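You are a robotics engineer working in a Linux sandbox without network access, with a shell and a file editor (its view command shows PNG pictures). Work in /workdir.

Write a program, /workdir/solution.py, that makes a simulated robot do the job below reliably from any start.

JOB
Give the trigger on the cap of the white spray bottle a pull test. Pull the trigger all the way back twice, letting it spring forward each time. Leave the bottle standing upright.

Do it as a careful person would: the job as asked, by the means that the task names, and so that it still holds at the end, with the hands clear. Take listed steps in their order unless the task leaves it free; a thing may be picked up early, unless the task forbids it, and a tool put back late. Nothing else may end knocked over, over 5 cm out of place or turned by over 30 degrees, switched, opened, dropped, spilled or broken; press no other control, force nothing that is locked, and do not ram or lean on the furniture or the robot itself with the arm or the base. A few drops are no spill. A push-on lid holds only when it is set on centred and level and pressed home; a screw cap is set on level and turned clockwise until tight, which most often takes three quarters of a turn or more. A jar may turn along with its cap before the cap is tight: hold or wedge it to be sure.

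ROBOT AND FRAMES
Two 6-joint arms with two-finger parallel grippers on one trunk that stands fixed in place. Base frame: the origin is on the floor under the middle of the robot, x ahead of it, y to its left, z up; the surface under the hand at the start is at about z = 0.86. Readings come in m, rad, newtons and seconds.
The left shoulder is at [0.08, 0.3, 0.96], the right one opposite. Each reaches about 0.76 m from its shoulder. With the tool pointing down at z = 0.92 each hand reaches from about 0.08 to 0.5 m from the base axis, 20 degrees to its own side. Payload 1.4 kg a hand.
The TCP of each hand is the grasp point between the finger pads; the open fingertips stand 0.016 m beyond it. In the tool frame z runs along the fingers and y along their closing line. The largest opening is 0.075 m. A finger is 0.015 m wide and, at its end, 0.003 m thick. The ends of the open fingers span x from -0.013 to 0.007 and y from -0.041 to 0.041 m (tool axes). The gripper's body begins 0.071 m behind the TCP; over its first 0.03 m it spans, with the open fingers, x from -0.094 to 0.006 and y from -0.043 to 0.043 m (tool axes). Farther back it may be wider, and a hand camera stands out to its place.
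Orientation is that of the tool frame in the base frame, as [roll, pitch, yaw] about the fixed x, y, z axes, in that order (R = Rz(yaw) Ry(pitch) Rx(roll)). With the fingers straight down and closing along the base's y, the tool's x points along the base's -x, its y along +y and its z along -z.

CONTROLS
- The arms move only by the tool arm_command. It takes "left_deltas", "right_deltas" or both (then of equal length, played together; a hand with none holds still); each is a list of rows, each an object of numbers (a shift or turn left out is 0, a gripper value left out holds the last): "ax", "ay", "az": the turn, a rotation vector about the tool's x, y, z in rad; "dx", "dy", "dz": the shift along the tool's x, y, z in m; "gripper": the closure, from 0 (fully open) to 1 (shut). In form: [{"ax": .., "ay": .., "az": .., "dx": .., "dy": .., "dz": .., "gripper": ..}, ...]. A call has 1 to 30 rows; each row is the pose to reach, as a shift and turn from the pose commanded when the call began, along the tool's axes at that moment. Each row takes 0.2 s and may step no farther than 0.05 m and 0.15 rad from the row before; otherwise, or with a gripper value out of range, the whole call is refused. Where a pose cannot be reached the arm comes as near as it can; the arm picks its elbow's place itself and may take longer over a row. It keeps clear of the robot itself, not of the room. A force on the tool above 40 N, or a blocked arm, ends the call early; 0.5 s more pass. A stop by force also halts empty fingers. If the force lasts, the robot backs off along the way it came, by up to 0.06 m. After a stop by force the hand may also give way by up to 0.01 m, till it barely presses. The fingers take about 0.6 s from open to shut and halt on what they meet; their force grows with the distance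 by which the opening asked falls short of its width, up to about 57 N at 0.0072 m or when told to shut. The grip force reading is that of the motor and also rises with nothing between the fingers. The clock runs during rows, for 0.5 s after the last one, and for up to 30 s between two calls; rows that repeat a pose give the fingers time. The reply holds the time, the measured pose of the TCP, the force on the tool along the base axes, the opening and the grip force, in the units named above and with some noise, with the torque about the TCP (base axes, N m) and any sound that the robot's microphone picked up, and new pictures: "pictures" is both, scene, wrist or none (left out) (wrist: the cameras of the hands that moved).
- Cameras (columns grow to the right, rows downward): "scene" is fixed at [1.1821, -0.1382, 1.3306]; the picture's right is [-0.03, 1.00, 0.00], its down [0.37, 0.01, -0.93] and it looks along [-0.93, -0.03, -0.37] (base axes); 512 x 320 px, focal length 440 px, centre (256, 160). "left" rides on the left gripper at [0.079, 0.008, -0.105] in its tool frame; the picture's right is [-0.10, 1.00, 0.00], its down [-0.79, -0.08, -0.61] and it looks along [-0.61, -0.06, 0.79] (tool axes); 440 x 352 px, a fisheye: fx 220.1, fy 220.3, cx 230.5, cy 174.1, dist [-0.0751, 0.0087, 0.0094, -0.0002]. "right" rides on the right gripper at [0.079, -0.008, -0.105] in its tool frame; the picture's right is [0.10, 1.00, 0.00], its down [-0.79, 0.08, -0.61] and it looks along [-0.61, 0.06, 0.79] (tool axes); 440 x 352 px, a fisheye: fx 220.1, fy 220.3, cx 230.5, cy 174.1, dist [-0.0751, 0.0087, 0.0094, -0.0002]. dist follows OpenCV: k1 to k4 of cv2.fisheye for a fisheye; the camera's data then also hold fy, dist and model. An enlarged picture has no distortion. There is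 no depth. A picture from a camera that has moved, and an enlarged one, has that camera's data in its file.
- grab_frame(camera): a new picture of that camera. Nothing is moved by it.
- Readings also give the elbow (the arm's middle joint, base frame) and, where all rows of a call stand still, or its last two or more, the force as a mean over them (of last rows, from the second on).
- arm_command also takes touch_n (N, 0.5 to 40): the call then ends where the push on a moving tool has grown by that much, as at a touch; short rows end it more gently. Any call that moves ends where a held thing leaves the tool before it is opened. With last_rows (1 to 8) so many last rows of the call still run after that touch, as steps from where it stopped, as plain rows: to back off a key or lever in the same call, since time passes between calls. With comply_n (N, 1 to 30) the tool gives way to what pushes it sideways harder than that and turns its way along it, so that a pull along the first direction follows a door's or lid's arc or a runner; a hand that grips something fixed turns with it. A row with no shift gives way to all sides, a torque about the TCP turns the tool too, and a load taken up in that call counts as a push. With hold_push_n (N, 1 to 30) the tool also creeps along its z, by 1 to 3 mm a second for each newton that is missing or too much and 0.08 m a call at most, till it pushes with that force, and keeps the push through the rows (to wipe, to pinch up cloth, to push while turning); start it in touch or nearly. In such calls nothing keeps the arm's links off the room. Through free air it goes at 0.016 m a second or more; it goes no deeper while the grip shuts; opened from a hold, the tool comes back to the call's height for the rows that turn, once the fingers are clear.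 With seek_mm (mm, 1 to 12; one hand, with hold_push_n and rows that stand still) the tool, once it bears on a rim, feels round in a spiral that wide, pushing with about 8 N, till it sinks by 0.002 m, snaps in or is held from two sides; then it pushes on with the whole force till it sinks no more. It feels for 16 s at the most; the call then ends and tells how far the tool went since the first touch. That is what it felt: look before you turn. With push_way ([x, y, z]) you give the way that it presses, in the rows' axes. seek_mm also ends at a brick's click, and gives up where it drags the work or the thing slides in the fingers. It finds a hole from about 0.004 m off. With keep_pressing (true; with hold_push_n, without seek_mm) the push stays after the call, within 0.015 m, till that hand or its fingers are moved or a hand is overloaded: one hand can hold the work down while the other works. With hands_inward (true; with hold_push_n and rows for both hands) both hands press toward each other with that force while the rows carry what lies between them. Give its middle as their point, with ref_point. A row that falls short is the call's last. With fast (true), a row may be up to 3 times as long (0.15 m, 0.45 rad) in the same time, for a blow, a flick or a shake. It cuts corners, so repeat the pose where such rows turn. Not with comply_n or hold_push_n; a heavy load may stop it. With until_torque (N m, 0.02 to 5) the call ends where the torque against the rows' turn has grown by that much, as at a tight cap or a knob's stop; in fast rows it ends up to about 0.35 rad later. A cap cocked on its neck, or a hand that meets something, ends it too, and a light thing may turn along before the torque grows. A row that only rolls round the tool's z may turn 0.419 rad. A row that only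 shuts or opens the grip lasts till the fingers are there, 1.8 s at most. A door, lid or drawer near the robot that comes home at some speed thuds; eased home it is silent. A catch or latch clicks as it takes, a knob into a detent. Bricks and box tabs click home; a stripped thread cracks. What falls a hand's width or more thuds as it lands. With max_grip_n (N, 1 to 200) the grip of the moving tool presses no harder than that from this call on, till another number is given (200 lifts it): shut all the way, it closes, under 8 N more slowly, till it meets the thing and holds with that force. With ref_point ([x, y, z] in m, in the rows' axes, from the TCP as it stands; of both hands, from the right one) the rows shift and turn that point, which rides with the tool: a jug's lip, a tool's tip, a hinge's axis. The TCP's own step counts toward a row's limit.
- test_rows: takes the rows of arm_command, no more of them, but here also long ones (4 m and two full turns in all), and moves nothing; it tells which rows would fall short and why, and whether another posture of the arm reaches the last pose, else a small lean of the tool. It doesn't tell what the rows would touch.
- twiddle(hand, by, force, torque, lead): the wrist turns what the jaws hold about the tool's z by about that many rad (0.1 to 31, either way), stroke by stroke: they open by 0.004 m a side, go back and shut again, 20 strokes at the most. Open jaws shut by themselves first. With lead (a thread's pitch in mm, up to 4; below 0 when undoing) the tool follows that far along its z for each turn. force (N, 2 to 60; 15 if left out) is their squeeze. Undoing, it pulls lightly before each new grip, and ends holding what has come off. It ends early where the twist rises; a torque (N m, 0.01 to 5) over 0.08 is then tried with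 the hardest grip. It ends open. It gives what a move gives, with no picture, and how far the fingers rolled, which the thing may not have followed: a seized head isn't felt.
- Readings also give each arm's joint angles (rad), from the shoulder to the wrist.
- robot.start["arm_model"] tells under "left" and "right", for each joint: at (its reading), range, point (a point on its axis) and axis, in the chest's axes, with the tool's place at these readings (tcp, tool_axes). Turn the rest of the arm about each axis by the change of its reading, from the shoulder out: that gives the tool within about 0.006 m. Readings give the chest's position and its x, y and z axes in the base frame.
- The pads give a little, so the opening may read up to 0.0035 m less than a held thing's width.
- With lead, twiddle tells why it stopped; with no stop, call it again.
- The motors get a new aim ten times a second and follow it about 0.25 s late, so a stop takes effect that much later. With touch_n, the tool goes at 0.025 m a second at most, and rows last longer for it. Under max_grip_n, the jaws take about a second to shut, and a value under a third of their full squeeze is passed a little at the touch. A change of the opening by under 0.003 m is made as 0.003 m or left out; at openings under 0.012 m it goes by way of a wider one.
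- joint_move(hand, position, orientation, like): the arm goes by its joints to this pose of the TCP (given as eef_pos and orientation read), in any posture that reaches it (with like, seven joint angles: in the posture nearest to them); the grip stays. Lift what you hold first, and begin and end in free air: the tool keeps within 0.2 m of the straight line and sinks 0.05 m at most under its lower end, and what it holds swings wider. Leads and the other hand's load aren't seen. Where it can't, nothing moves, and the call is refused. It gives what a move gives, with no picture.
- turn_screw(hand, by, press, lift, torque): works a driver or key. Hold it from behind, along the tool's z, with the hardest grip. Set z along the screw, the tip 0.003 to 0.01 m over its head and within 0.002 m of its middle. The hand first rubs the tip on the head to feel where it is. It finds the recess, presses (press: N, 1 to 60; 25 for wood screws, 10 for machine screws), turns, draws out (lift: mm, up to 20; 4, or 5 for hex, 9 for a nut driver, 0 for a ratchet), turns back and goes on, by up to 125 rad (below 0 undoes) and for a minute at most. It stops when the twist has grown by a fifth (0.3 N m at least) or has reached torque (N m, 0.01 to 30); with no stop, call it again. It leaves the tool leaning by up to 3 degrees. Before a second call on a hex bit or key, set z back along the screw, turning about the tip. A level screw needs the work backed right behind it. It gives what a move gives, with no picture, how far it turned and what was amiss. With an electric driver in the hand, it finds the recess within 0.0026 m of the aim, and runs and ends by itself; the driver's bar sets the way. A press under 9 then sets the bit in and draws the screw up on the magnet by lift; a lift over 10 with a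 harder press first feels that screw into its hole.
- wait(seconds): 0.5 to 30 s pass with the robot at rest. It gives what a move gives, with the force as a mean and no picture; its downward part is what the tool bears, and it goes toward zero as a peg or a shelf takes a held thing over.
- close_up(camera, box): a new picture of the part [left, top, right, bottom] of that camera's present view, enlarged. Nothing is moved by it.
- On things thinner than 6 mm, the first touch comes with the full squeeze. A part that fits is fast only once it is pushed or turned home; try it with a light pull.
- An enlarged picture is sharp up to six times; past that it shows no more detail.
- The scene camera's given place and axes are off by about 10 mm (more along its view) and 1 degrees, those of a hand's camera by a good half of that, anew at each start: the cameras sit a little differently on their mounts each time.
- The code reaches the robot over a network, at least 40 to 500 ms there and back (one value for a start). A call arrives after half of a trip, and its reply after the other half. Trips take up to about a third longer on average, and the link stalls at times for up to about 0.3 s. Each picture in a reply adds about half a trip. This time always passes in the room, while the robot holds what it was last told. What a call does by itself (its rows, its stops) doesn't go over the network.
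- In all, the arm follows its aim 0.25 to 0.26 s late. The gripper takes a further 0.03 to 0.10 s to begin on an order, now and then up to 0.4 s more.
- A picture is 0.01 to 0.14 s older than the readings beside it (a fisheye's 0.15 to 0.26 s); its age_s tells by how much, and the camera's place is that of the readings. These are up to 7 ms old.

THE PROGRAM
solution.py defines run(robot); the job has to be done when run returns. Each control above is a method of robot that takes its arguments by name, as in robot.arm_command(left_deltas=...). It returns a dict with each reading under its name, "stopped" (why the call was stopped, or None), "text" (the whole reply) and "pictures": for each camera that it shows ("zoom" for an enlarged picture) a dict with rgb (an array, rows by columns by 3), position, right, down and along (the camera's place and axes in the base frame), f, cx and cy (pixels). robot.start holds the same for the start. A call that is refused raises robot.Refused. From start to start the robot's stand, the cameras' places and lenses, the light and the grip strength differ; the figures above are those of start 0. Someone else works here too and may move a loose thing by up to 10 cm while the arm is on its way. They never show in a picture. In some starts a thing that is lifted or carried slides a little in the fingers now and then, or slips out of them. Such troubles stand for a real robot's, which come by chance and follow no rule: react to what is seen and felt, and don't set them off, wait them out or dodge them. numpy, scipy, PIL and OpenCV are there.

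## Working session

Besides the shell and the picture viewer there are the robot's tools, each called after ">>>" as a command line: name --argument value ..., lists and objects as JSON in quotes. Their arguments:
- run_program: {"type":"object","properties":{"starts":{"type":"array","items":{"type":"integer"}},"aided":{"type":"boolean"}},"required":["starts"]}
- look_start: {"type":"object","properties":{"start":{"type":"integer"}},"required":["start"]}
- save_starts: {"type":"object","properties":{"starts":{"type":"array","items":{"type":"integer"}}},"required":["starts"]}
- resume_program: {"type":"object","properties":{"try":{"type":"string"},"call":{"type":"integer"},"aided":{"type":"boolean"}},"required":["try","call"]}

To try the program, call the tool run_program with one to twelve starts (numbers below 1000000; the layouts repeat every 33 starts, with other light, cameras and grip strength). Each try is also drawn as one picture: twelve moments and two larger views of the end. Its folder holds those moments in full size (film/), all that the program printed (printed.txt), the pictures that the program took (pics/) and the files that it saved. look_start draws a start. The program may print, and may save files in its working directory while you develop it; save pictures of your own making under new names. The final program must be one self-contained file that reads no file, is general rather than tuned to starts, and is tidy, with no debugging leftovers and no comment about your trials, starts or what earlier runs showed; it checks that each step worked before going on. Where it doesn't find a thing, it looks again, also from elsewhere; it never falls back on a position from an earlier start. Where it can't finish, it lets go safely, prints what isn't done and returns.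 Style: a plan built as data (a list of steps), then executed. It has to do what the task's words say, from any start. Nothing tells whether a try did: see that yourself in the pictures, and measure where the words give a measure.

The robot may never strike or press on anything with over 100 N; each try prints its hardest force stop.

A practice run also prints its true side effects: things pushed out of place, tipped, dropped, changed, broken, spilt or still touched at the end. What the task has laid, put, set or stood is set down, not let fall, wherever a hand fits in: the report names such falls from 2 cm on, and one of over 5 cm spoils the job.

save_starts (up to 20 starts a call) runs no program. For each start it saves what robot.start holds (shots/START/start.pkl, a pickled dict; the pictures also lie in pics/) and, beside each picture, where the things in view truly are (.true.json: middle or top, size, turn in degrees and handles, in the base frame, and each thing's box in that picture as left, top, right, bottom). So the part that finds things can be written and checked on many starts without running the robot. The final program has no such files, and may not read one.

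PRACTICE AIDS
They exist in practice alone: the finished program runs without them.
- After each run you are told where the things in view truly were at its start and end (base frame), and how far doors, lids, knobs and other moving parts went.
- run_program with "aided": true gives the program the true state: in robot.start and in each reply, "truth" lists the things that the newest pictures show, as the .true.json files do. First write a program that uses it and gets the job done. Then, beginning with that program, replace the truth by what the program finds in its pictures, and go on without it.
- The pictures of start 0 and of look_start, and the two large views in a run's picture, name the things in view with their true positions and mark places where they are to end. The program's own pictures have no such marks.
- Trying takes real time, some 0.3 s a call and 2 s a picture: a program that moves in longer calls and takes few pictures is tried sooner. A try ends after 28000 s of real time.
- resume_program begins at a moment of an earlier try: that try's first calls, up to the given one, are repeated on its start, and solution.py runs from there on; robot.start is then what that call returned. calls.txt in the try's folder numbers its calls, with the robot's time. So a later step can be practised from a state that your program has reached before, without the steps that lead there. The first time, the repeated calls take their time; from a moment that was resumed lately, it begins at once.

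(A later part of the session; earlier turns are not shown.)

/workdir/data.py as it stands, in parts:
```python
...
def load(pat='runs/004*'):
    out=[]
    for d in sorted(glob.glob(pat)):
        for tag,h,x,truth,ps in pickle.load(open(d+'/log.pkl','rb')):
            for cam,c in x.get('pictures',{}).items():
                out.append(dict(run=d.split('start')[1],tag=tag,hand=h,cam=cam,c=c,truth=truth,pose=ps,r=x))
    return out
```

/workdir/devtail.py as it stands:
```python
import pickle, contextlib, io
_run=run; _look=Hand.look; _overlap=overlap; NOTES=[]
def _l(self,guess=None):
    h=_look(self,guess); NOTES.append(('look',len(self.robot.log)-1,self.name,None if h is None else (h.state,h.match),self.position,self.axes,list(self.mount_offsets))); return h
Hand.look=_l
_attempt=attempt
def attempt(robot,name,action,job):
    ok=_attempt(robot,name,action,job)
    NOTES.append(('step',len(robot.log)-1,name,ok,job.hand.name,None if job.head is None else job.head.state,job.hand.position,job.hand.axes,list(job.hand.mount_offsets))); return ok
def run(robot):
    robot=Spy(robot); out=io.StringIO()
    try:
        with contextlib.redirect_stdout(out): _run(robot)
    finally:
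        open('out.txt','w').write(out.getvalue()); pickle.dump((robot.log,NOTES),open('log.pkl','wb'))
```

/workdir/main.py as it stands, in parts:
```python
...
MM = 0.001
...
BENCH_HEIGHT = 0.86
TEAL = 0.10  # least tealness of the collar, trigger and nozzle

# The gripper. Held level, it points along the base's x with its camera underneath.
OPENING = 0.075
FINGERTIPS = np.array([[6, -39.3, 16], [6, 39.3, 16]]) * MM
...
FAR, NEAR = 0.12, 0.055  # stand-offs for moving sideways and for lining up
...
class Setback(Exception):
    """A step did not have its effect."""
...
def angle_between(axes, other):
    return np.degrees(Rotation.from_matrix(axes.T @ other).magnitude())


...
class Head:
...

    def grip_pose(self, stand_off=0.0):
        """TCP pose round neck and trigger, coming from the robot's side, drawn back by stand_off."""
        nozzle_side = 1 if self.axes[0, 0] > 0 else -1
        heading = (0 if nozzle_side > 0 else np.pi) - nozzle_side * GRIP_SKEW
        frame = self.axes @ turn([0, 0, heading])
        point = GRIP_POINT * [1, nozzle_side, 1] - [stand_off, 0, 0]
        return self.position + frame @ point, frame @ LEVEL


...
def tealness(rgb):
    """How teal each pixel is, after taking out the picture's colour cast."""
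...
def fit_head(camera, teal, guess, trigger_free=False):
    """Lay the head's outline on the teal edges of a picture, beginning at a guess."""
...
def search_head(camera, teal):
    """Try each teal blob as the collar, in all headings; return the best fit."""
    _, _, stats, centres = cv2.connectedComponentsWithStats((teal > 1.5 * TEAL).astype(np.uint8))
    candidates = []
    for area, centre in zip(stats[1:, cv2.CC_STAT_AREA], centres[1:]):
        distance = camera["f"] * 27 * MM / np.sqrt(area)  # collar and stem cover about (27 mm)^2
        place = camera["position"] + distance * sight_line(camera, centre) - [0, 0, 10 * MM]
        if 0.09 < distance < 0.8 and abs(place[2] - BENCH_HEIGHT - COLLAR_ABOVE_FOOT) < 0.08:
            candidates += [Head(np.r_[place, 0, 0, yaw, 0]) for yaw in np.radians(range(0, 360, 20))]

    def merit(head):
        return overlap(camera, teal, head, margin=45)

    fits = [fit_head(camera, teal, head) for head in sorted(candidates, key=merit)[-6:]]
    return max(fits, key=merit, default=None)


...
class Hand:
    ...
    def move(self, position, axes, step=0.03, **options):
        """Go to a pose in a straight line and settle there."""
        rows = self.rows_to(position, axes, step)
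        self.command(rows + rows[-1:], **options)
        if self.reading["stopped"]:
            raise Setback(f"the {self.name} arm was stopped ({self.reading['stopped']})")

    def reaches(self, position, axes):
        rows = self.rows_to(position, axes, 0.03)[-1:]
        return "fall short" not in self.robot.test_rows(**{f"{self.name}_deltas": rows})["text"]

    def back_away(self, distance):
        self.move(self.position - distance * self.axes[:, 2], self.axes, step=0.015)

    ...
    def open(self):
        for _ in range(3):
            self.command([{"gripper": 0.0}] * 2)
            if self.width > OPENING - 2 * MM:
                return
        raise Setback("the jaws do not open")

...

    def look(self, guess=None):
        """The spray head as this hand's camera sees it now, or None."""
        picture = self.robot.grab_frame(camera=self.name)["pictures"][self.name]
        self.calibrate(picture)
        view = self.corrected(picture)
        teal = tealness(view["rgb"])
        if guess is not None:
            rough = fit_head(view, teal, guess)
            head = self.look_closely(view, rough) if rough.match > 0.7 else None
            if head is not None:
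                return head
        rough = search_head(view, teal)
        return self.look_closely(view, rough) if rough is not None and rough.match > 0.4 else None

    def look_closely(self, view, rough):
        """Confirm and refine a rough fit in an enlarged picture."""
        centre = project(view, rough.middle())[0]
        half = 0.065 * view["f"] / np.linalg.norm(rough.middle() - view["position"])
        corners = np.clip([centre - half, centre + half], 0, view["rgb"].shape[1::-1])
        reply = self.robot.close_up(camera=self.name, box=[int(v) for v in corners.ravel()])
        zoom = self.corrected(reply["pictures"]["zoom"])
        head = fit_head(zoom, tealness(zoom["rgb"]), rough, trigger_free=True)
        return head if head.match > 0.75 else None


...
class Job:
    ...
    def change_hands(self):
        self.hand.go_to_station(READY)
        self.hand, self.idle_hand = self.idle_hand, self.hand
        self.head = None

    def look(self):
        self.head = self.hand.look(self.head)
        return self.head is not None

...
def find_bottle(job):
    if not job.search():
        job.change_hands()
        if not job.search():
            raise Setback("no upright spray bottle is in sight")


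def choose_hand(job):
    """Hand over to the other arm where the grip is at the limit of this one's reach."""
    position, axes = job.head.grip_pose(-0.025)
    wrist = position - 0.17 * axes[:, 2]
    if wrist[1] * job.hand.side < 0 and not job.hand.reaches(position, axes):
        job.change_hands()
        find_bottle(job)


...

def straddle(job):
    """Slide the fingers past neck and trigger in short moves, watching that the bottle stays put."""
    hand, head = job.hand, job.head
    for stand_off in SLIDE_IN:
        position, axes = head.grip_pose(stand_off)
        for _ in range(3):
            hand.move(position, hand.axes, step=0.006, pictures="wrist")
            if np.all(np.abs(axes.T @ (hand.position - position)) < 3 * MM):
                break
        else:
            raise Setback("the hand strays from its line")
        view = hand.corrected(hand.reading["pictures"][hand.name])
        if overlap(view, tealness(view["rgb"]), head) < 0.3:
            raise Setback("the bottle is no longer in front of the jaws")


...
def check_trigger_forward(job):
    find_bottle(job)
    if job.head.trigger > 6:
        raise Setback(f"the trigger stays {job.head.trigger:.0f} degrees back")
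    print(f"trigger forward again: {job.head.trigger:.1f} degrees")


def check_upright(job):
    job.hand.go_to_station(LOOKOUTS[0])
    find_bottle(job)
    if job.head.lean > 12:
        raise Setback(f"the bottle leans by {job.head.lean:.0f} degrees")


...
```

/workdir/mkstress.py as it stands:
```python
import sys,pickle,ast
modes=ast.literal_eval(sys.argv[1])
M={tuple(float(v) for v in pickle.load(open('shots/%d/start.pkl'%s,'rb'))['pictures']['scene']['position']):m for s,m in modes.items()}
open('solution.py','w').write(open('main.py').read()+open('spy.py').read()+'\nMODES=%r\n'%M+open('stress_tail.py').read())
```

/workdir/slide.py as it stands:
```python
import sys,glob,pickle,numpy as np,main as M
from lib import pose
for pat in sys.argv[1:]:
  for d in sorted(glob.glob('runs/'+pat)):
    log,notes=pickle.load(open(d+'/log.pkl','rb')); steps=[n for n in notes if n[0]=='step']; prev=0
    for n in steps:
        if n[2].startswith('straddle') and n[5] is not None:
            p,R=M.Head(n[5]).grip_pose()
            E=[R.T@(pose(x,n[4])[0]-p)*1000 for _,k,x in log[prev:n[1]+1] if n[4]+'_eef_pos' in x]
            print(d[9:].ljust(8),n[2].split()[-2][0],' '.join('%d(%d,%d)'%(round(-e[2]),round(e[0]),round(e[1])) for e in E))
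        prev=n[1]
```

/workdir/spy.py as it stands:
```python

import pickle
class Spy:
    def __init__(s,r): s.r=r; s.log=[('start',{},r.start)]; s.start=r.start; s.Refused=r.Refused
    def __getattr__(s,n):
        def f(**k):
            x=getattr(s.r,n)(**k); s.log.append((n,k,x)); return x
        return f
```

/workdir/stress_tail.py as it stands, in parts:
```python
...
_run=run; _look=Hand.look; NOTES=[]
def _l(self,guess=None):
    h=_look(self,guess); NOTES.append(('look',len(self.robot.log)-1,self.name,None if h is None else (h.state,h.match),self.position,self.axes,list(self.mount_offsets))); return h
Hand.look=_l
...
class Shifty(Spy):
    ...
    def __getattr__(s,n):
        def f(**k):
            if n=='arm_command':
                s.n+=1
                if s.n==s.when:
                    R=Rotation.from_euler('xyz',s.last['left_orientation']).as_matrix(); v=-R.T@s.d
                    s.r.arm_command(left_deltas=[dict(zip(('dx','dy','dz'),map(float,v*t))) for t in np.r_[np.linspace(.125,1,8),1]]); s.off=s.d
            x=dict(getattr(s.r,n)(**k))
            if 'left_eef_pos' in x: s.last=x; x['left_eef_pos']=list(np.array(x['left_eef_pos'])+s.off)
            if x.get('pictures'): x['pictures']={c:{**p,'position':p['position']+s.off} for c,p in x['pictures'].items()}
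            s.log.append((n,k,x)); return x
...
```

View /workdir/t.png

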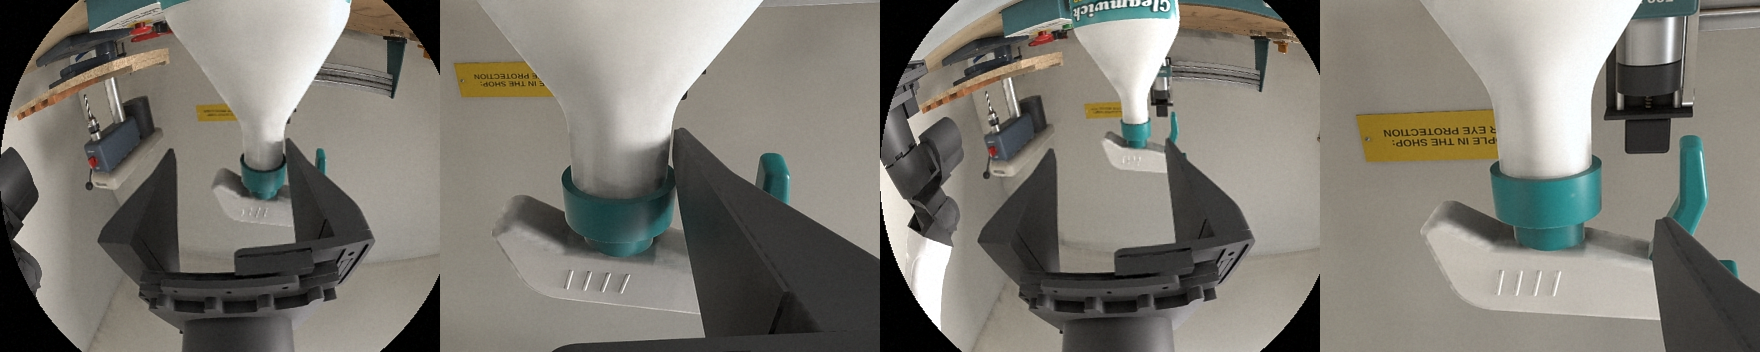

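```bash
cd /workdir && python - <<'E'
s=open('main.py').read()
def rep(a,b):
    global s
    assert s.count(a)==1,(a,s.count(a)); s=s.replace(a,b)
rep('''    def grip_pose(self, stand_off=0.0):''','''    def is_side_on(self, camera):
        """Seen end on, the trigger merges with the neck and the heading cannot be told."""
        sight = (self.position - camera["position"])[:2]
        return abs(sight @ self.axes[:2, 1]) < 0.8 * np.linalg.norm(sight)

    def grip_pose(self, stand_off=0.0):''')
rep('''    fits = [fit_head(camera, teal, head) for head in sorted(candidates, key=merit)[-6:]]
    return max(fits, key=merit, default=None)''','''    likeliest = sorted((head for head in candidates if head.is_side_on(camera)), key=merit)[-6:]
    fits = [fit_head(camera, teal, head) for head in likeliest]
    return max((head for head in fits if head.is_side_on(camera)), key=merit, default=None)''')
rep('''    def look(self, guess=None):''','''    def look(self):''')
rep('''        teal = tealness(view["rgb"])
        if guess is not None:
            rough = fit_head(view, teal, guess)
            head = self.look_closely(view, rough) if rough.match > 0.7 else None
            if head is not None:
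                return head
        rough = search_head(view, teal)
''','''        rough = search_head(view, tealness(view["rgb"]))
''')
rep('self.hand.look(self.head)','self.hand.look()')
rep('''        return head if head.match > 0.75 else None''','''        return head if head.match > 0.75 and head.is_side_on(zoom) else None''')
a=s.index('def choose_hand(job):'); b=s.index('def straddle(job):')
s=s[:a]+'''def better_for_other_hand(hand, head):
    """Whether the grip lies across the robot's middle and at the limit of this arm's reach."""
    position, axes = head.grip_pose(-0.025)
    wrist = position - 0.17 * axes[:, 2]
    return wrist[1] * hand.side < 0 and not hand.reaches(position, axes)


def line_up(job):
    """Bring the open jaws in front of neck and trigger in ever shorter legs, looking after each."""
    for _ in range(15):
        hand, head = job.hand, job.head
        position, axes = head.grip_pose()
        miss = axes.T @ (position - hand.position)
        aside, gap, askew = np.linalg.norm(miss[:2]), miss[2], angle_between(axes, hand.axes)
        ahead = (head.position - hand.position) @ hand.axes[:, 2]
        in_line = aside < 25 * MM and askew < 15 and gap > NEAR - 20 * MM
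        if not in_line and ahead < FAR - 25 * MM:
            hand.back_away(FAR - ahead)
        elif better_for_other_hand(hand, head):
            job.change_hands()
        elif aside < 6 * MM and askew < 4 and abs(gap - NEAR) < 12 * MM and hand.mount_offsets:
            return
        else:
            hand.move(*head.grip_pose(max(0.7 * gap, NEAR if in_line else FAR)), step=0.02)
        find_bottle(job)
    raise Setback("the jaws do not come into line with the trigger")


'''+s[b:]
open('main.py','w').write(s)
for f in ('devtail.py','stress_tail.py'):
    t=open(f).read().replace('def _l(self,guess=None):','def _l(self):').replace('_look(self,guess)','_look(self)')
    t=t.replace("{**p,'position':p['position']+s.off} for c,p","{**p,'position':p['position']+s.off*(k.get('camera')!='right' and 'right_deltas' not in k)} for c,p")
    open(f,'w').write(t)
E
cat > relook.py <<'E'
import sys,glob,pickle,time,numpy as np,main as M
from multiprocessing import Pool
def f(d):
    log,notes=pickle.load(open(d+'/log.pkl','rb')); out=[]
    for n in notes:
        if n[0]!='look' or n[3] is None: continue
        i=n[1]
        while log[i][0]!='grab_frame': i-=1
        c=dict(log[i][2]['pictures'][n[2]]); c['position']=c['position']+n[5]@np.median(n[6] or [np.zeros(3)],0)
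        t=time.time(); h=M.search_head(c,M.tealness(c['rgb'])); t=time.time()-t
        if h is None: out.append((d,i,99,99,0,t)); continue
        out.append((d,i,np.linalg.norm(h.position-n[3][0][:3])*1000,abs((np.degrees(h.state[5]-n[3][0][5])+180)%360-180),h.match,t))
    return out
if __name__=='__main__':
    R=sum(Pool(4).map(f,[d for p in sys.argv[1:] for d in sorted(glob.glob('runs/'+p))]),[])
    A=np.array([r[2:] for r in R]); print(len(A),np.percentile(A,[5,50,95],axis=0).round(2))
    for r in R:
        if r[2]>12 or r[3]>10 or r[4]<0.6: print(r[:2],np.round(r[2:],2))
E
nproc; OMP_NUM_THREADS=1 python relook.py '009*' '010*' '011*'
```

```text
2
195 [[0.24 0.06 0.82 1.3 ]
 [1.83 0.84 0.91 2.93]
 [9.77 5.92 0.93 4.16]]
('runs/009_start24', 4) [20.16 12.91  0.8   3.55]
('runs/010_start21', 4) [12.43  3.75  0.85  2.39]
('runs/010_start25', 4) [ 2.04 14.31  0.84  3.15]
('runs/011_start0', 7) [193.87 159.73   0.21   5.66]
('runs/011_start15', 70) [14.78  6.05  0.83  1.32]
('runs/011_start2', 4) [323.53  96.72   0.57   3.38]
('runs/011_start2', 62) [14.07  6.88  0.78  3.07]
('runs/011_start8', 13) [13.39 84.32  0.67  2.27]
('runs/011_start8', 16) [  0.52 109.65   0.85   1.98]
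```

```bash
cd /workdir && python report.py 011_start0 011_start2 -v | grep -v err | cut -c1-150 | awk 'NR<=6 || (NR>=10 && NR<=16)'; python - <<'E'
import pickle,numpy as np,cv2
T=[]
for d,ii in (('011_start0',(7,8)),('011_start2',(4,5))):
  log,notes=pickle.load(open('runs/%s/log.pkl'%d,'rb'))
  for i in ii:
    n,k,x=log[i]; print(i,n,k if n!='arm_command' else '')
    for c in x.get('pictures',{}).values(): T.append(cv2.resize(c['rgb'],(440,352)))
cv2.imwrite('t.png',np.hstack(T)[...,::-1])
E
```

```text
  look 5 left [0.349 0.053 1.057] None
  look 8 left [ 0.342 -0.018  1.04 ] (array([ 592. , -190.8, 1076.5]), [-1.9, -0.0, 26.3, -1.0], 0.85)
  look 15 right [ 0.35  -0.052  1.057] (array([ 586.6, -193. , 1068.3]), [-0.5, 1.9, 386.1, -0.9], 0.89)
  look 18 right [ 0.46  -0.206  1.063] (array([ 593.9, -190.3, 1071. ]), [-1.6, -0.4, 386.4, -0.1], 0.96)
  look 22 right [ 0.534 -0.19   1.063] (array([ 593.7, -188.2, 1071.9]), [-2.0, -1.2, 387.2, -0.6], 0.94)
  look 38 right [ 0.472 -0.205  1.062] (array([ 596.3, -190.5, 1071.7]), [-1.7, -0.8, 384.4, -0.2], 0.95)
  look 65 right [ 0.348 -0.053  1.052] (array([ 588.8, -193.8, 1069.2]), [-0.4, 1.8, 384.1, -0.6], 0.9)
  look 5 left [0.35  0.052 1.057] (array([ 617.8, -176.9, 1076.4]), [-13.1, -15.7, 274.1, -1.1], 0.77)
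  look 12 right [ 0.35  -0.05   1.058] (array([ 652.5, -206.2, 1053.2]), [4.3, 1.0, 19.7, -0.1], 0.91)
  look 15 right [ 0.526 -0.206  1.042] (array([ 659.3, -201.1, 1066.3]), [3.4, 0.2, 20.7, -0.1], 0.96)
  look 19 right [ 0.599 -0.194  1.058] (array([ 658.5, -196.4, 1066.4]), [4.0, -0.9, 18.6, -0.2], 0.95)
  look 23 right [ 0.6   -0.187  1.054] (array([ 658.1, -194.1, 1067.1]), [3.2, -0.7, 20.5, -0.6], 0.97)
  look 38 right [ 0.533 -0.194  1.056] (array([ 658.7, -196. , 1066. ]), [3.8, 0.6, 20.0, -0.1], 0.93)
7 grab_frame {'camera': 'left'}
8 close_up {'camera': 'left', 'box': [155, 76, 224, 145]}
4 grab_frame {'camera': 'left'}
5 close_up {'camera': 'left', 'box': [83, 70, 169, 156]}
```

View /workdir/t.png

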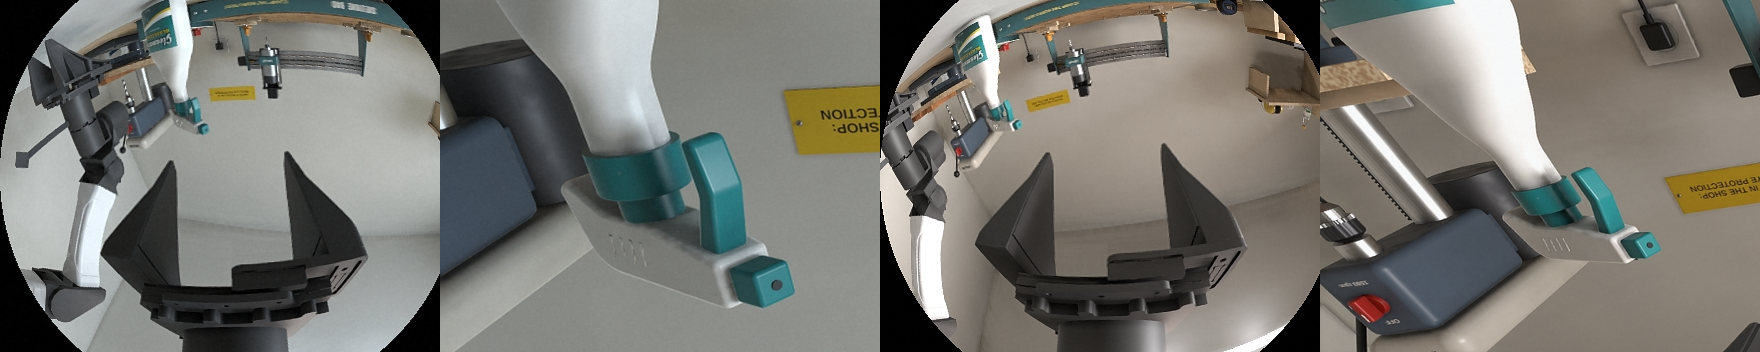

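```bash
cd /workdir && python - <<'E'
s=open('main.py').read()
def rep(a,b):
    global s
    assert s.count(a)==1,(a,s.count(a)); s=s.replace(a,b)
rep('''        return head if head.match > 0.75 and head.is_side_on(zoom) else None''','''        trusted = head.match > 0.75 and head.lean < UPRIGHT and head.is_side_on(zoom)
        return head if trusted else None''')
rep('''TEAL = 0.10  # least tealness of the collar, trigger and nozzle
''','''TEAL = 0.10  # least tealness of the collar, trigger and nozzle
UPRIGHT = 12  # degrees of seen lean, which includes the error of the hand's own pose
SPRUNG_FORWARD = 6  # degrees of the trigger's 20
''')
rep('''        """The spray head as this hand's camera sees it now, or None."""''','''        """The head of the upright bottle as this hand's camera sees it now, or None."""''')
rep('''    if job.head.trigger > 6:''','''    if job.head.trigger > SPRUNG_FORWARD:''')
rep('''    if job.head.lean > 12:
        raise Setback(f"the bottle leans by {job.head.lean:.0f} degrees")
''','''    print(f"bottle seen standing, {job.head.lean:.0f} degrees from the vertical")
''')
open('main.py','w').write(s)
E
python mkstress.py "{8:('shift',6,(-0.04,0.05,0)),4:('shift',4,(-0.09,0.0,0)),17:('shift',5,(-0.05,-0.07,0)),19:('shift',7,(0.0,0.08,0)),1:('carry',-0.13,-0.02,-15),24:('carry',0.03,0.1,-30),2:('carry',0.06,-0.06,-20,-1)}" && python -c "import solution"
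```

```text
(no output)
```

>>> run_program --starts '[8,4,17,19,1,24,2]'

```text
start 8: the program ran to its end; ended at 123 s after 77 calls; force stops 0; side effects: none; picture: runs/012_start8/film.png
truly, at the start (base frame, m): spray bottle trigger middle [0.59, -0.011, 1.085], turned to -0.0 degrees (shut 0.0, open 20.0); spray bottle middle [0.59, -0.047, 0.995], turned -90.0 degrees; new carriage bolt middle [0.74, 0.473, 0.868], turned -90.0 degrees; new carriage bolt middle [0.74, 0.507, 0.868], turned -90.0 degrees; top supply drawer middle [0.602, 0.601, 0.713], slid to 0.0 (shut 0.0, open 0.36); start button middle [0.787, -0.195, 0.926], slid to -0.0 (shut 0.0, open 0.003); new carriage bolt middle [0.74, 0.541, 0.868], turned -90.0 degrees; new carriage bolt middle [0.74, 0.575, 0.868], turned -90.0 degrees
truly, at the end (base frame, m): spray bottle trigger middle [0.59, -0.01, 1.085], turned to -0.0 degrees (shut 0.0, open 20.0); spray bottle middle [0.591, -0.046, 0.995], turned -89.0 degrees; stop button middle [0.787, -0.255, 0.935], slid to 0.0 (shut 0.0, open 0.005); start button middle [0.787, -0.195, 0.926], slid to -0.0 (shut 0.0, open 0.003); new carriage bolt middle [0.74, 0.473, 0.868], turned -90.0 degrees
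truly, parts that move: spray bottle trigger turns from 0 (shut) to 20 (open) degrees: -0 at the start, -0 to 20 on the way, -0 at the end; top supply drawer slides from 0 (shut) to 360 (open) mm: 0 at the start, 0 to 0 on the way, 0 at the end; start button slides from 0 (shut) to 3 (open) mm: -0 at the start, -0 to -0 on the way, -0 at the end; stop button slides from 0 (shut) to 5 (open) mm: 0 at the start, 0 to 0 on the way, 0 at the end; second hold-down clamp turns from 0 (shut) to 90 (open) degrees: 0 at the start, 0 to 0 on the way, 0 at the end; program dial turns from 0 (shut) to 90 (open) degrees: 0 at the start, 0 to 0 on the way, 0 at the end; first clamp stud slides from 0 (shut) to 3 (open) mm: 0 at the start, 0 to 0 on the way, 0 at the end; first hold-down clamp turns from 0 (shut) to 90 (open) degrees: 0 at the start, 0 to 0 on the way, 0 at the end

start 4: the program ran to its end; ended at 88 s after 67 calls; force stops 0; side effects: none; picture: runs/012_start4/film.png
truly, at the start (base frame, m): spray bottle trigger middle [0.54, -0.011, 1.085], turned to -0.0 degrees (shut 0.0, open 20.0); spray bottle middle [0.54, -0.047, 0.995], turned -90.0 degrees; new carriage bolt middle [0.69, 0.473, 0.868], turned -90.0 degrees; new carriage bolt middle [0.69, 0.507, 0.868], turned -90.0 degrees; start button middle [0.737, -0.195, 0.926], slid to -0.0 (shut 0.0, open 0.003); new carriage bolt middle [0.69, 0.541, 0.868], turned -90.0 degrees; top supply drawer middle [0.552, 0.601, 0.713], slid to 0.0 (shut 0.0, open 0.36); new carriage bolt middle [0.69, 0.575, 0.868], turned -90.0 degrees; program dial middle [0.8, -0.249, 0.932], turned to 0.0 degrees (shut 0.0, open 90.0); router power switch middle [0.8, -0.195, 0.932], turned to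 0.0 degrees (shut 0.0, open 90.0); oil tin middle [0.82, 0.445, 0.89], turned -90.0 degrees
truly, at the end (base frame, m): spray bottle trigger middle [0.546, -0.009, 1.085], turned to -0.0 degrees (shut 0.0, open 20.0); spray bottle middle [0.544, -0.046, 0.995], turned -93.0 degrees; stop button middle [0.737, -0.255, 0.935], slid to 0.0 (shut 0.0, open 0.005); new carriage bolt middle [0.69, 0.473, 0.868], turned -90.0 degrees; new carriage bolt middle [0.69, 0.507, 0.868], turned -90.0 degrees; new carriage bolt middle [0.69, 0.541, 0.868], turned -90.0 degrees; first hold-down clamp middle [0.832, 0.295, 0.948], turned to 0.0 degrees (shut 0.0, open 90.0); new carriage bolt middle [0.69, 0.575, 0.868], turned -90.0 degrees
truly, parts that move: spray bottle trigger turns from 0 (shut) to 20 (open) degrees: -0 at the start, -0 to 20 on the way, -0 at the end; start button slides from 0 (shut) to 3 (open) mm: -0 at the start, -0 to -0 on the way, -0 at the end; top supply drawer slides from 0 (shut) to 360 (open) mm: 0 at the start, 0 to 0 on the way, 0 at the end; program dial turns from 0 (shut) to 90 (open) degrees: 0 at the start, 0 to 0 on the way, 0 at the end; router power switch turns from 0 (shut) to 90 (open) degrees: 0 at the start, 0 to 0 on the way, 0 at the end; stop button slides from 0 (shut) to 5 (open) mm: 0 at the start, 0 to 0 on the way, 0 at the end; second hold-down clamp turns from 0 (shut) to 90 (open) degrees: 0 at the start, 0 to 0 on the way, 0 at the end; first clamp stud slides from 0 (shut) to 3 (open) mm: 0 at the start, 0 to 0 on the way, 0 at the end

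start 17: the program ran to its end; ended at 90 s after 76 calls; force stops 0; side effects: none; picture: runs/012_start17/film.png
truly, at the start (base frame, m): spray bottle trigger middle [0.59, -0.011, 1.085], turned to -0.0 degrees (shut 0.0, open 20.0); spray bottle middle [0.59, -0.047, 0.995], turned -90.0 degrees; new carriage bolt middle [0.74, 0.473, 0.868], turned -90.0 degrees; new carriage bolt middle [0.74, 0.507, 0.868], turned -90.0 degrees; top supply drawer middle [0.602, 0.601, 0.713], slid to 0.0 (shut 0.0, open 0.36); start button middle [0.787, -0.195, 0.926], slid to -0.0 (shut 0.0, open 0.003); new carriage bolt middle [0.74, 0.541, 0.868], turned -90.0 degrees; new carriage bolt middle [0.74, 0.575, 0.868], turned -90.0 degrees
truly, at the end (base frame, m): spray bottle trigger middle [0.591, -0.01, 1.085], turned to -0.0 degrees (shut 0.0, open 20.0); spray bottle middle [0.592, -0.047, 0.995], turned -89.0 degrees; new carriage bolt middle [0.74, 0.473, 0.868], turned -90.0 degrees; new carriage bolt middle [0.74, 0.507, 0.868], turned -90.0 degrees; new carriage bolt middle [0.74, 0.541, 0.868], turned -90.0 degrees; new carriage bolt middle [0.74, 0.575, 0.868], turned -90.0 degrees
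truly, parts that move: spray bottle trigger turns from 0 (shut) to 20 (open) degrees: -0 at the start, -0 to 20 on the way, -0 at the end; top supply drawer slides from 0 (shut) to 360 (open) mm: 0 at the start, 0 to 0 on the way, 0 at the end; start button slides from 0 (shut) to 3 (open) mm: -0 at the start, -0 to -0 on the way, -0 at the end; stop button slides from 0 (shut) to 5 (open) mm: 0 at the start, 0 to 0 on the way, 0 at the end; second hold-down clamp turns from 0 (shut) to 90 (open) degrees: 0 at the start, 0 to 0 on the way, 0 at the end; first hold-down clamp turns from 0 (shut) to 90 (open) degrees: 0 at the start, 0 to 0 on the way, 0 at the end; first clamp stud slides from 0 (shut) to 3 (open) mm: 0 at the start, 0 to 0 on the way, 0 at the end

start 19: the program ran to its end; ended at 110 s after 84 calls; force stops 0; side effects: none; picture: runs/012_start19/film.png
truly, at the start (base frame, m): spray bottle trigger middle [0.64, -0.061, 1.085], turned to -0.0 degrees (shut 0.0, open 20.0); spray bottle middle [0.64, -0.097, 0.995], turned -90.0 degrees; top supply drawer middle [0.652, 0.551, 0.713], slid to 0.0 (shut 0.0, open 0.36); new carriage bolt middle [0.79, 0.423, 0.868], turned -90.0 degrees; new carriage bolt middle [0.79, 0.457, 0.868], turned -90.0 degrees; new carriage bolt middle [0.79, 0.491, 0.868], turned -90.0 degrees; new carriage bolt middle [0.79, 0.525, 0.868], turned -90.0 degrees
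truly, at the end (base frame, m): spray bottle trigger middle [0.643, -0.06, 1.085], turned to -0.0 degrees (shut 0.0, open 20.0); spray bottle middle [0.642, -0.097, 0.995], turned -93.0 degrees; stop button middle [0.837, -0.305, 0.935], slid to 0.0 (shut 0.0, open 0.005); start button middle [0.837, -0.245, 0.926], slid to -0.0 (shut 0.0, open 0.003)
truly, parts that move: spray bottle trigger turns from 0 (shut) to 20 (open) degrees: -0 at the start, -0 to 20 on the way, -0 at the end; top supply drawer slides from 0 (shut) to 360 (open) mm: 0 at the start, 0 to 0 on the way, 0 at the end; stop button slides from 0 (shut) to 5 (open) mm: 0 at the start, 0 to 0 on the way, 0 at the end; start button slides from 0 (shut) to 3 (open) mm: -0 at the start, -0 to -0 on the way, -0 at the end; second hold-down clamp turns from 0 (shut) to 90 (open) degrees: 0 at the start, 0 to 0 on the way, 0 at the end; router power switch turns from 0 (shut) to 90 (open) degrees: 0 at the start, 0 to 0 on the way, 0 at the end; program dial turns from 0 (shut) to 90 (open) degrees: 0 at the start, 0 to 0 on the way, 0 at the end; first clamp stud slides from 0 (shut) to 3 (open) mm: 0 at the start, 0 to 0 on the way, 0 at the end

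start 1: the program ran to its end; ended at 155 s after 109 calls; force stops 0; side effects: spray bottle was pushed out of place; picture: runs/012_start1/film.png
truly, at the start (base frame, m): spray bottle trigger middle [0.54, -0.011, 1.085], turned to -0.0 degrees (shut 0.0, open 20.0); spray bottle middle [0.54, -0.047, 0.995], turned -90.0 degrees; new carriage bolt middle [0.69, 0.473, 0.868], turned -90.0 degrees; new carriage bolt middle [0.69, 0.507, 0.868], turned -90.0 degrees; start button middle [0.737, -0.195, 0.926], slid to -0.0 (shut 0.0, open 0.003); new carriage bolt middle [0.69, 0.541, 0.868], turned -90.0 degrees; top supply drawer middle [0.552, 0.601, 0.713], slid to 0.0 (shut 0.0, open 0.36); new carriage bolt middle [0.69, 0.575, 0.868], turned -90.0 degrees; program dial middle [0.8, -0.249, 0.932], turned to 0.0 degrees (shut 0.0, open 90.0); router power switch middle [0.8, -0.195, 0.932], turned to 0.0 degrees (shut 0.0, open 90.0); oil tin middle [0.82, 0.445, 0.89], turned -90.0 degrees
truly, at the end (base frame, m): spray bottle trigger middle [0.448, -0.022, 1.085], turned to -0.0 degrees (shut 0.0, open 20.0); spray bottle middle [0.45, -0.059, 0.995], turned -86.0 degrees; router power switch middle [0.8, -0.195, 0.932], turned to 0.0 degrees (shut 0.0, open 90.0); new carriage bolt middle [0.69, 0.473, 0.868], turned -90.0 degrees; new carriage bolt middle [0.69, 0.507, 0.868], turned -90.0 degrees
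truly, parts that move: spray bottle trigger turns from 0 (shut) to 20 (open) degrees: -0 at the start, -0 to 20 on the way, -0 at the end; start button slides from 0 (shut) to 3 (open) mm: -0 at the start, -0 to -0 on the way, -0 at the end; top supply drawer slides from 0 (shut) to 360 (open) mm: 0 at the start, 0 to 0 on the way, 0 at the end; program dial turns from 0 (shut) to 90 (open) degrees: 0 at the start, 0 to 0 on the way, 0 at the end; router power switch turns from 0 (shut) to 90 (open) degrees: 0 at the start, 0 to 0 on the way, 0 at the end; stop button slides from 0 (shut) to 5 (open) mm: 0 at the start, 0 to 0 on the way, 0 at the end; second hold-down clamp turns from 0 (shut) to 90 (open) degrees: 0 at the start, 0 to 0 on the way, 0 at the end; first clamp stud slides from 0 (shut) to 3 (open) mm: 0 at the start, 0 to 0 on the way, 0 at the end

start 24: the program ran to its end; ended at 171 s after 104 calls; force stops 0; side effects: spray bottle was pushed out of place; picture: runs/012_start24/film.png
truly, at the start (base frame, m): spray bottle trigger middle [0.64, 0.039, 1.085], turned to -0.0 degrees (shut 0.0, open 20.0); spray bottle middle [0.64, 0.003, 0.995], turned -90.0 degrees; new carriage bolt middle [0.79, 0.523, 0.868], turned -90.0 degrees
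truly, at the end (base frame, m): spray bottle trigger middle [0.699, 0.136, 1.085], turned to -0.0 degrees (shut 0.0, open 20.0); spray bottle middle [0.679, 0.106, 0.995], turned -124.0 degrees
truly, parts that move: spray bottle trigger turns from 0 (shut) to 20 (open) degrees: -0 at the start, -0 to 20 on the way, -0 at the end; start button slides from 0 (shut) to 3 (open) mm: -0 at the start, -0 to -0 on the way, -0 at the end; stop button slides from 0 (shut) to 5 (open) mm: 0 at the start, 0 to 0 on the way, 0 at the end; second hold-down clamp turns from 0 (shut) to 90 (open) degrees: 0 at the start, 0 to 0 on the way, 0 at the end; router power switch turns from 0 (shut) to 90 (open) degrees: 0 at the start, 0 to 0 on the way, 0 at the end; program dial turns from 0 (shut) to 90 (open) degrees: 0 at the start, 0 to 0 on the way, 0 at the end; first clamp stud slides from 0 (shut) to 3 (open) mm: 0 at the start, 0 to 0 on the way, 0 at the end; first hold-down clamp turns from 0 (shut) to 90 (open) degrees: 0 at the start, 0 to 0 on the way, 0 at the end

start 2: the program ran to its end; ended at 187 s after 116 calls; force stops 0; side effects: spray bottle was pushed out of place; picture: runs/012_start2/film.png
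truly, at the start (base frame, m): spray bottle trigger middle [0.64, -0.061, 1.085], turned to -0.0 degrees (shut 0.0, open 20.0); spray bottle middle [0.64, -0.097, 0.995], turned -90.0 degrees; top supply drawer middle [0.652, 0.551, 0.713], slid to 0.0 (shut 0.0, open 0.36); new carriage bolt middle [0.79, 0.423, 0.868], turned -90.0 degrees; new carriage bolt middle [0.79, 0.457, 0.868], turned -90.0 degrees; new carriage bolt middle [0.79, 0.491, 0.868], turned -90.0 degrees; stop button middle [0.837, -0.305, 0.935], slid to 0.0 (shut 0.0, open 0.005); start button middle [0.837, -0.245, 0.926], slid to -0.0 (shut 0.0, open 0.003)
truly, at the end (base frame, m): spray bottle trigger middle [0.709, -0.134, 1.085], turned to -0.0 degrees (shut 0.0, open 20.0); spray bottle middle [0.699, -0.169, 0.995], turned -105.0 degrees
truly, parts that move: spray bottle trigger turns from 0 (shut) to 20 (open) degrees: -0 at the start, -0 to 20 on the way, -0 at the end; top supply drawer slides from 0 (shut) to 360 (open) mm: 0 at the start, 0 to 0 on the way, 0 at the end; stop button slides from 0 (shut) to 5 (open) mm: 0 at the start, 0 to 0 on the way, 0 at the end; start button slides from 0 (shut) to 3 (open) mm: -0 at the start, -0 to -0 on the way, -0 at the end; second hold-down clamp turns from 0 (shut) to 90 (open) degrees: 0 at the start, 0 to 0 on the way, 0 at the end; router power switch turns from 0 (shut) to 90 (open) degrees: 0 at the start, 0 to 0 on the way, 0 at the end; program dial turns from 0 (shut) to 90 (open) degrees: 0 at the start, 0 to 0 on the way, 0 at the end; collet nut turns from 0 (shut) to 360 (open) degrees: 0 at the start, 0 to 0 on the way, 0 at the end
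```

```bash
cd /workdir && python report.py '012*' | cut -c1-420; python slide.py '012*'; python report.py 012_start1 012_start8 012_start2 -v | grep -v err | cut -c1-130
```

```text
012_start1 l looks 10/10 minmatch 0.89 cal 3/11 dev 1.5 err[-0.4 -0.1 -0.2] err[-1.6 -1.2  0.4] ov 0.74 n11 w[52.0,52.0,52.3,52.0] clicks 2 trig 0.2,0.0 ('carry', -0.13, -0.02, -15) / bottle seen standing, 3 degrees from the vertical / done
012_start17 l looks 13/13 minmatch 0.90 cal 3/14 dev 0.9 err[0.3 0.3 0.1] err[-0.8 -0.1 -0.3] ov 0.52 n10 w[52.6,52.6,52.6,52.3] clicks 2 trig 0.6,0.6 ('shift', 5, (-0.05, -0.07, 0)) / bottle seen standing, 1 degrees from the vertical / done
012_start19 l looks 16/17 minmatch 0.89 cal 3/18 dev 1.5 err[-0.7  0.2 -0.8] err[-1.1 -1.   0.2] ov 0.71 n10 w[52.2,52.2,52.6,52.2] clicks 2 trig 0.6,0.4 ('shift', 7, (0.0, 0.08, 0)) / bottle seen standing, 3 degrees from the vertical / done
012_start2 r looks 13/14 minmatch 0.91 cal 3/15 dev 0.5 err[-0.4  0.8 -0.2] err[-0.4  0.1  0.3] ov 0.61 n10 w[51.4,51.4,52.2,51.8] clicks 2 trig 1.1,0.9 ('carry', 0.06, -0.06, -20, -1) / bottle seen standing, 7 degrees from the vertical / done
012_start24 l looks 11/11 minmatch 0.82 cal 3/12 dev 17.8 err[ 0.2 -0.3  0.4] err[-0.5 -0.1 -0.2] ov 0.66 n10 w[51.5,51.1,51.9,51.5] clicks 2 trig 1.2,1.1 ('carry', 0.03, 0.1, -30) / bottle seen standing, 2 degrees from the vertical / done
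012_start4 l looks 11/11 minmatch 0.92 cal 3/12 dev 8.6 err[ 0.  -0.5  0.7] err[ 0.2  0.7 -0.9] ov 0.60 n14 w[51.4,51.2,50.6,50.4] clicks 2 trig 0.7,0.7 ('shift', 4, (-0.09, 0.0, 0)) / bottle seen standing, 3 degrees from the vertical / done
012_start8 l looks 14/15 minmatch 0.92 cal 3/16 dev 1.1 err[-0.3 -0.7  0.8] err[-1.8  1.3 -0.3] ov 0.74 n10 w[52.7,52.6,52.7,52.6] clicks 2 trig -0.4,-0.4 ('shift', 6, (-0.04, 0.05, 0)) / bottle seen standing, 5 degrees from the vertical / done
start1   f 40(1,0) 29(0,-1) 19(-1,0) 9(1,0) 0(0,0)
start1   s 42(-4,-1) 40(-1,0) 29(1,1) 19(0,0) 9(0,0) 0(-2,-1)
start17  f 40(-1,-1) 30(-1,0) 18(2,0) 9(-2,0) 0(0,0)
start17  s 40(0,-1) 29(0,0) 19(0,-1) 9(-1,0) 0(-1,0)
start19  f 43(0,1) 29(-1,-2) 18(0,1) 9(0,1) 1(-1,0)
start19  s 40(-1,-2) 29(-1,1) 20(1,-1) 9(0,1) 0(-1,-1)
start2   f 40(-2,1) 27(0,0) 20(1,0) 8(-1,0) 0(0,1)
start2   s 41(-1,0) 30(-1,0) 18(0,0) 9(1,0) 0(0,0)
start24  f 40(0,0) 29(0,0) 19(0,0) 9(0,1) 0(0,0)
start24  s 41(-1,0) 29(0,1) 18(1,-1) 9(-1,1) 0(-1,0)
start4   f 40(-1,-2) 31(1,-3) 18(0,0) 10(0,0) -1(0,0)
start4   s 41(-4,-2) 39(0,0) 29(3,1) 28(0,0) 19(-4,-1) 18(-2,-1) 11(6,1) 8(-3,0) 1(0,1)
start8   f 40(-3,0) 29(-1,0) 19(1,0) 9(-1,0) -1(0,-1)
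start8   s 40(-2,1) 29(0,1) 19(0,-1) 10(0,0) 0(-2,1)
  look 5 left [0.347 0.052 1.054] (array([ 463.4,  -64. , 1060.4]), [-2.1, 1.1, 10.5, -1.8], 0.89)
  look 9 left [ 0.344 -0.044  1.054] (array([ 460.4,  -61.7, 1060.5]), [-0.7, 0.9, 367.8, 0.5], 0.96)
  look 13 left [ 0.376 -0.041  1.052] (array([ 462.4,  -60.6, 1059.9]), [-0.9, 1.3, 8.5, 0.1], 0.96)
  look 17 left [ 0.4  -0.04  1.05] (array([ 462.7,  -60.9, 1060.3]), [-1.1, 0.9, 8.3, -0.1], 0.94)
  look 33 left [ 0.342 -0.037  1.051] (array([ 462.4,  -59.6, 1060.2]), [-0.7, 1.6, 6.0, 0.2], 0.93)
  look 35 left [ 0.342 -0.037  1.051] (array([ 462.5,  -59.6, 1060.3]), [-0.6, 1.4, 5.7, 0.4], 0.95)
  look 39 left [ 0.374 -0.033  1.054] (array([ 464.3,  -59. , 1059. ]), [-0.8, 1.6, 366.3, 0.1], 0.93)
  look 43 left [ 0.401 -0.035  1.046] (array([ 464.1,  -59.3, 1059.6]), [-1.2, 1.1, 366.2, 0.0], 0.95)
  look 60 left [ 0.342 -0.031  1.051] (array([ 464.2,  -58.5, 1059.6]), [-0.8, 1.6, 364.8, 0.0], 0.94)
  look 63 left [0.35  0.048 1.062] (array([ 468.9,  -59.2, 1060.4]), [-2.6, 0.9, 367.9, -2.5], 0.89)
  look 5 left [0.352 0.052 1.058] (array([ 594.4,  -48.1, 1077.1]), [-3.8, 0.5, 1.6, -0.8], 0.93)
  look 9 left [4.180e-01 1.000e-03 1.066e+00] (array([ 592. ,  -46.6, 1078.2]), [-3.7, 1.8, 3.9, -1.0], 0.94)
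  look 13 left [ 0.468 -0.014  1.069] (array([ 589. ,  -46.7, 1077.6]), [-2.8, 1.9, 361.7, 0.5], 0.96)
  look 17 left [ 0.505 -0.015  1.067] None
  look 21 left [0.35  0.05  1.065] (array([ 548.1,    2.9, 1075.6]), [-3.0, 1.3, -0.7, 0.6], 0.95)
  look 24 left [0.408 0.053 1.062] (array([ 552. ,    2.8, 1079.3]), [-3.0, 1.4, 362.6, -0.7], 0.92)
  look 27 left [0.447 0.034 1.07 ] (array([ 548.4,    3.5, 1077.4]), [-2.4, 2.0, 361.6, 0.8], 0.96)
  look 30 left [0.48  0.032 1.069] (array([ 550.1,    1.6, 1078.9]), [-2.8, 0.4, 361.2, 0.1], 0.94)
  look 33 left [0.495 0.027 1.063] (array([ 550. ,    1.7, 1079.2]), [-3.1, -0.0, 361.5, 0.1], 0.97)
  look 48 left [0.434 0.039 1.064] (array([5.5010e+02, 8.0000e-01, 1.0797e+03]), [-3.2, 1.1, 363.1, -0.4], 0.95)
  look 50 left [0.434 0.039 1.064] (array([5.4960e+02, 9.0000e-01, 1.0795e+03]), [-3.1, 1.3, 362.8, -0.2], 0.94)
  look 53 left [0.461 0.032 1.077] (array([ 549.5,    3.2, 1077.7]), [-2.7, 1.6, 362.3, 0.5], 0.96)
  look 56 left [0.488 0.029 1.067] (array([ 550.5,    2.1, 1078.7]), [-3.0, 0.4, 362.1, 0.0], 0.95)
  look 71 left [0.433 0.037 1.065] (array([ 550.3,    1.9, 1079.5]), [-3.3, 1.1, 363.9, -0.4], 0.95)
  look 75 left [0.348 0.055 1.059] (array([ 550. ,    3.9, 1075.5]), [-3.6, 2.7, 4.8, -0.5], 0.93)
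  look 5 left [0.351 0.052 1.053] (array([ 694.2, -175.6, 1082.7]), [-3.1, 3.6, -8.5, -0.4], 0.92)
  look 12 right [ 0.348 -0.052  1.055] (array([ 691.6, -180.9, 1053.9]), [4.5, 3.5, 352.9, 0.9], 0.91)
  look 15 right [ 0.455 -0.078  1.068] (array([ 695.5, -182.1, 1067.9]), [3.4, -0.4, -8.9, -0.0], 0.94)
  look 18 right [ 0.528 -0.101  1.057] (array([ 694.2, -176.2, 1066.2]), [3.6, -1.0, -12.3, 0.5], 0.96)
  look 21 right [ 0.584 -0.107  1.063] (array([ 692.3, -171.6, 1064.8]), [4.5, -0.6, -12.6, 1.2], 0.94)
  look 24 right [ 0.618 -0.12   1.057] (array([ 693.7, -171.2, 1066. ]), [3.8, -1.4, 347.7, 0.6], 0.96)
  look 27 right [ 0.643 -0.13   1.055] (array([ 695. , -170.6, 1066.3]), [3.1, -1.5, -11.6, 0.2], 0.98)
  look 42 right [ 0.59  -0.105  1.056] (array([ 693.1, -170.3, 1066. ]), [4.1, -1.0, -13.6, 1.1], 0.96)
  look 44 right [ 0.59  -0.105  1.056] (array([ 692.8, -170.1, 1065.8]), [4.3, -0.6, -13.3, 1.1], 0.95)
  look 47 right [ 0.617 -0.12   1.068] (array([ 695.4, -170.7, 1065.6]), [4.0, -0.9, 346.4, 1.0], 0.95)
  look 50 right [ 0.643 -0.126  1.056] (array([ 696.1, -170.9, 1066.3]), [3.2, -1.6, 346.5, 0.4], 0.95)
  look 65 right [ 0.593 -0.102  1.055] (array([ 694.8, -172.1, 1066.1]), [3.9, -1.0, 343.6, 0.9], 0.96)
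  look 69 right [ 0.351 -0.051  1.077] None
  look 72 right [ 0.349 -0.05   1.06 ] (array([ 694.8, -181.5, 1053.7]), [4.8, 5.5, -6.3, 0.9], 0.93)
```

```bash
cd /workdir && python cal.py '012_start24' '012_start4' 012_start17 012_start19
```

```text
012_start24 [ 6.7 -0.  -6.9] 1.2 0.7 17.4 0.3 0.9 0.6 0.9 0.6 0.4 0.8 1.2 0.7
012_start4 [ 3.4  3.9 -0. ] 1.3 0.4 - 8.5 0.3 0.3 0.4 0.4 0.4 0.3 0.1 0.5
012_start17 [-5.9  0.8  5.8] 1.1 0.3 0.2 - - 0.2 0.2 0.2 0.5 0.4 0.5 0.2 0.1 0.2
012_start19 [-4.3 -5.7  2.4] 1.5 0.1 0.4 0.5 0.5 - 0.3 0.2 0.2 0.2 0.9 0.2 0.4 0.4 0.3 0.3 0.2 0.2
```

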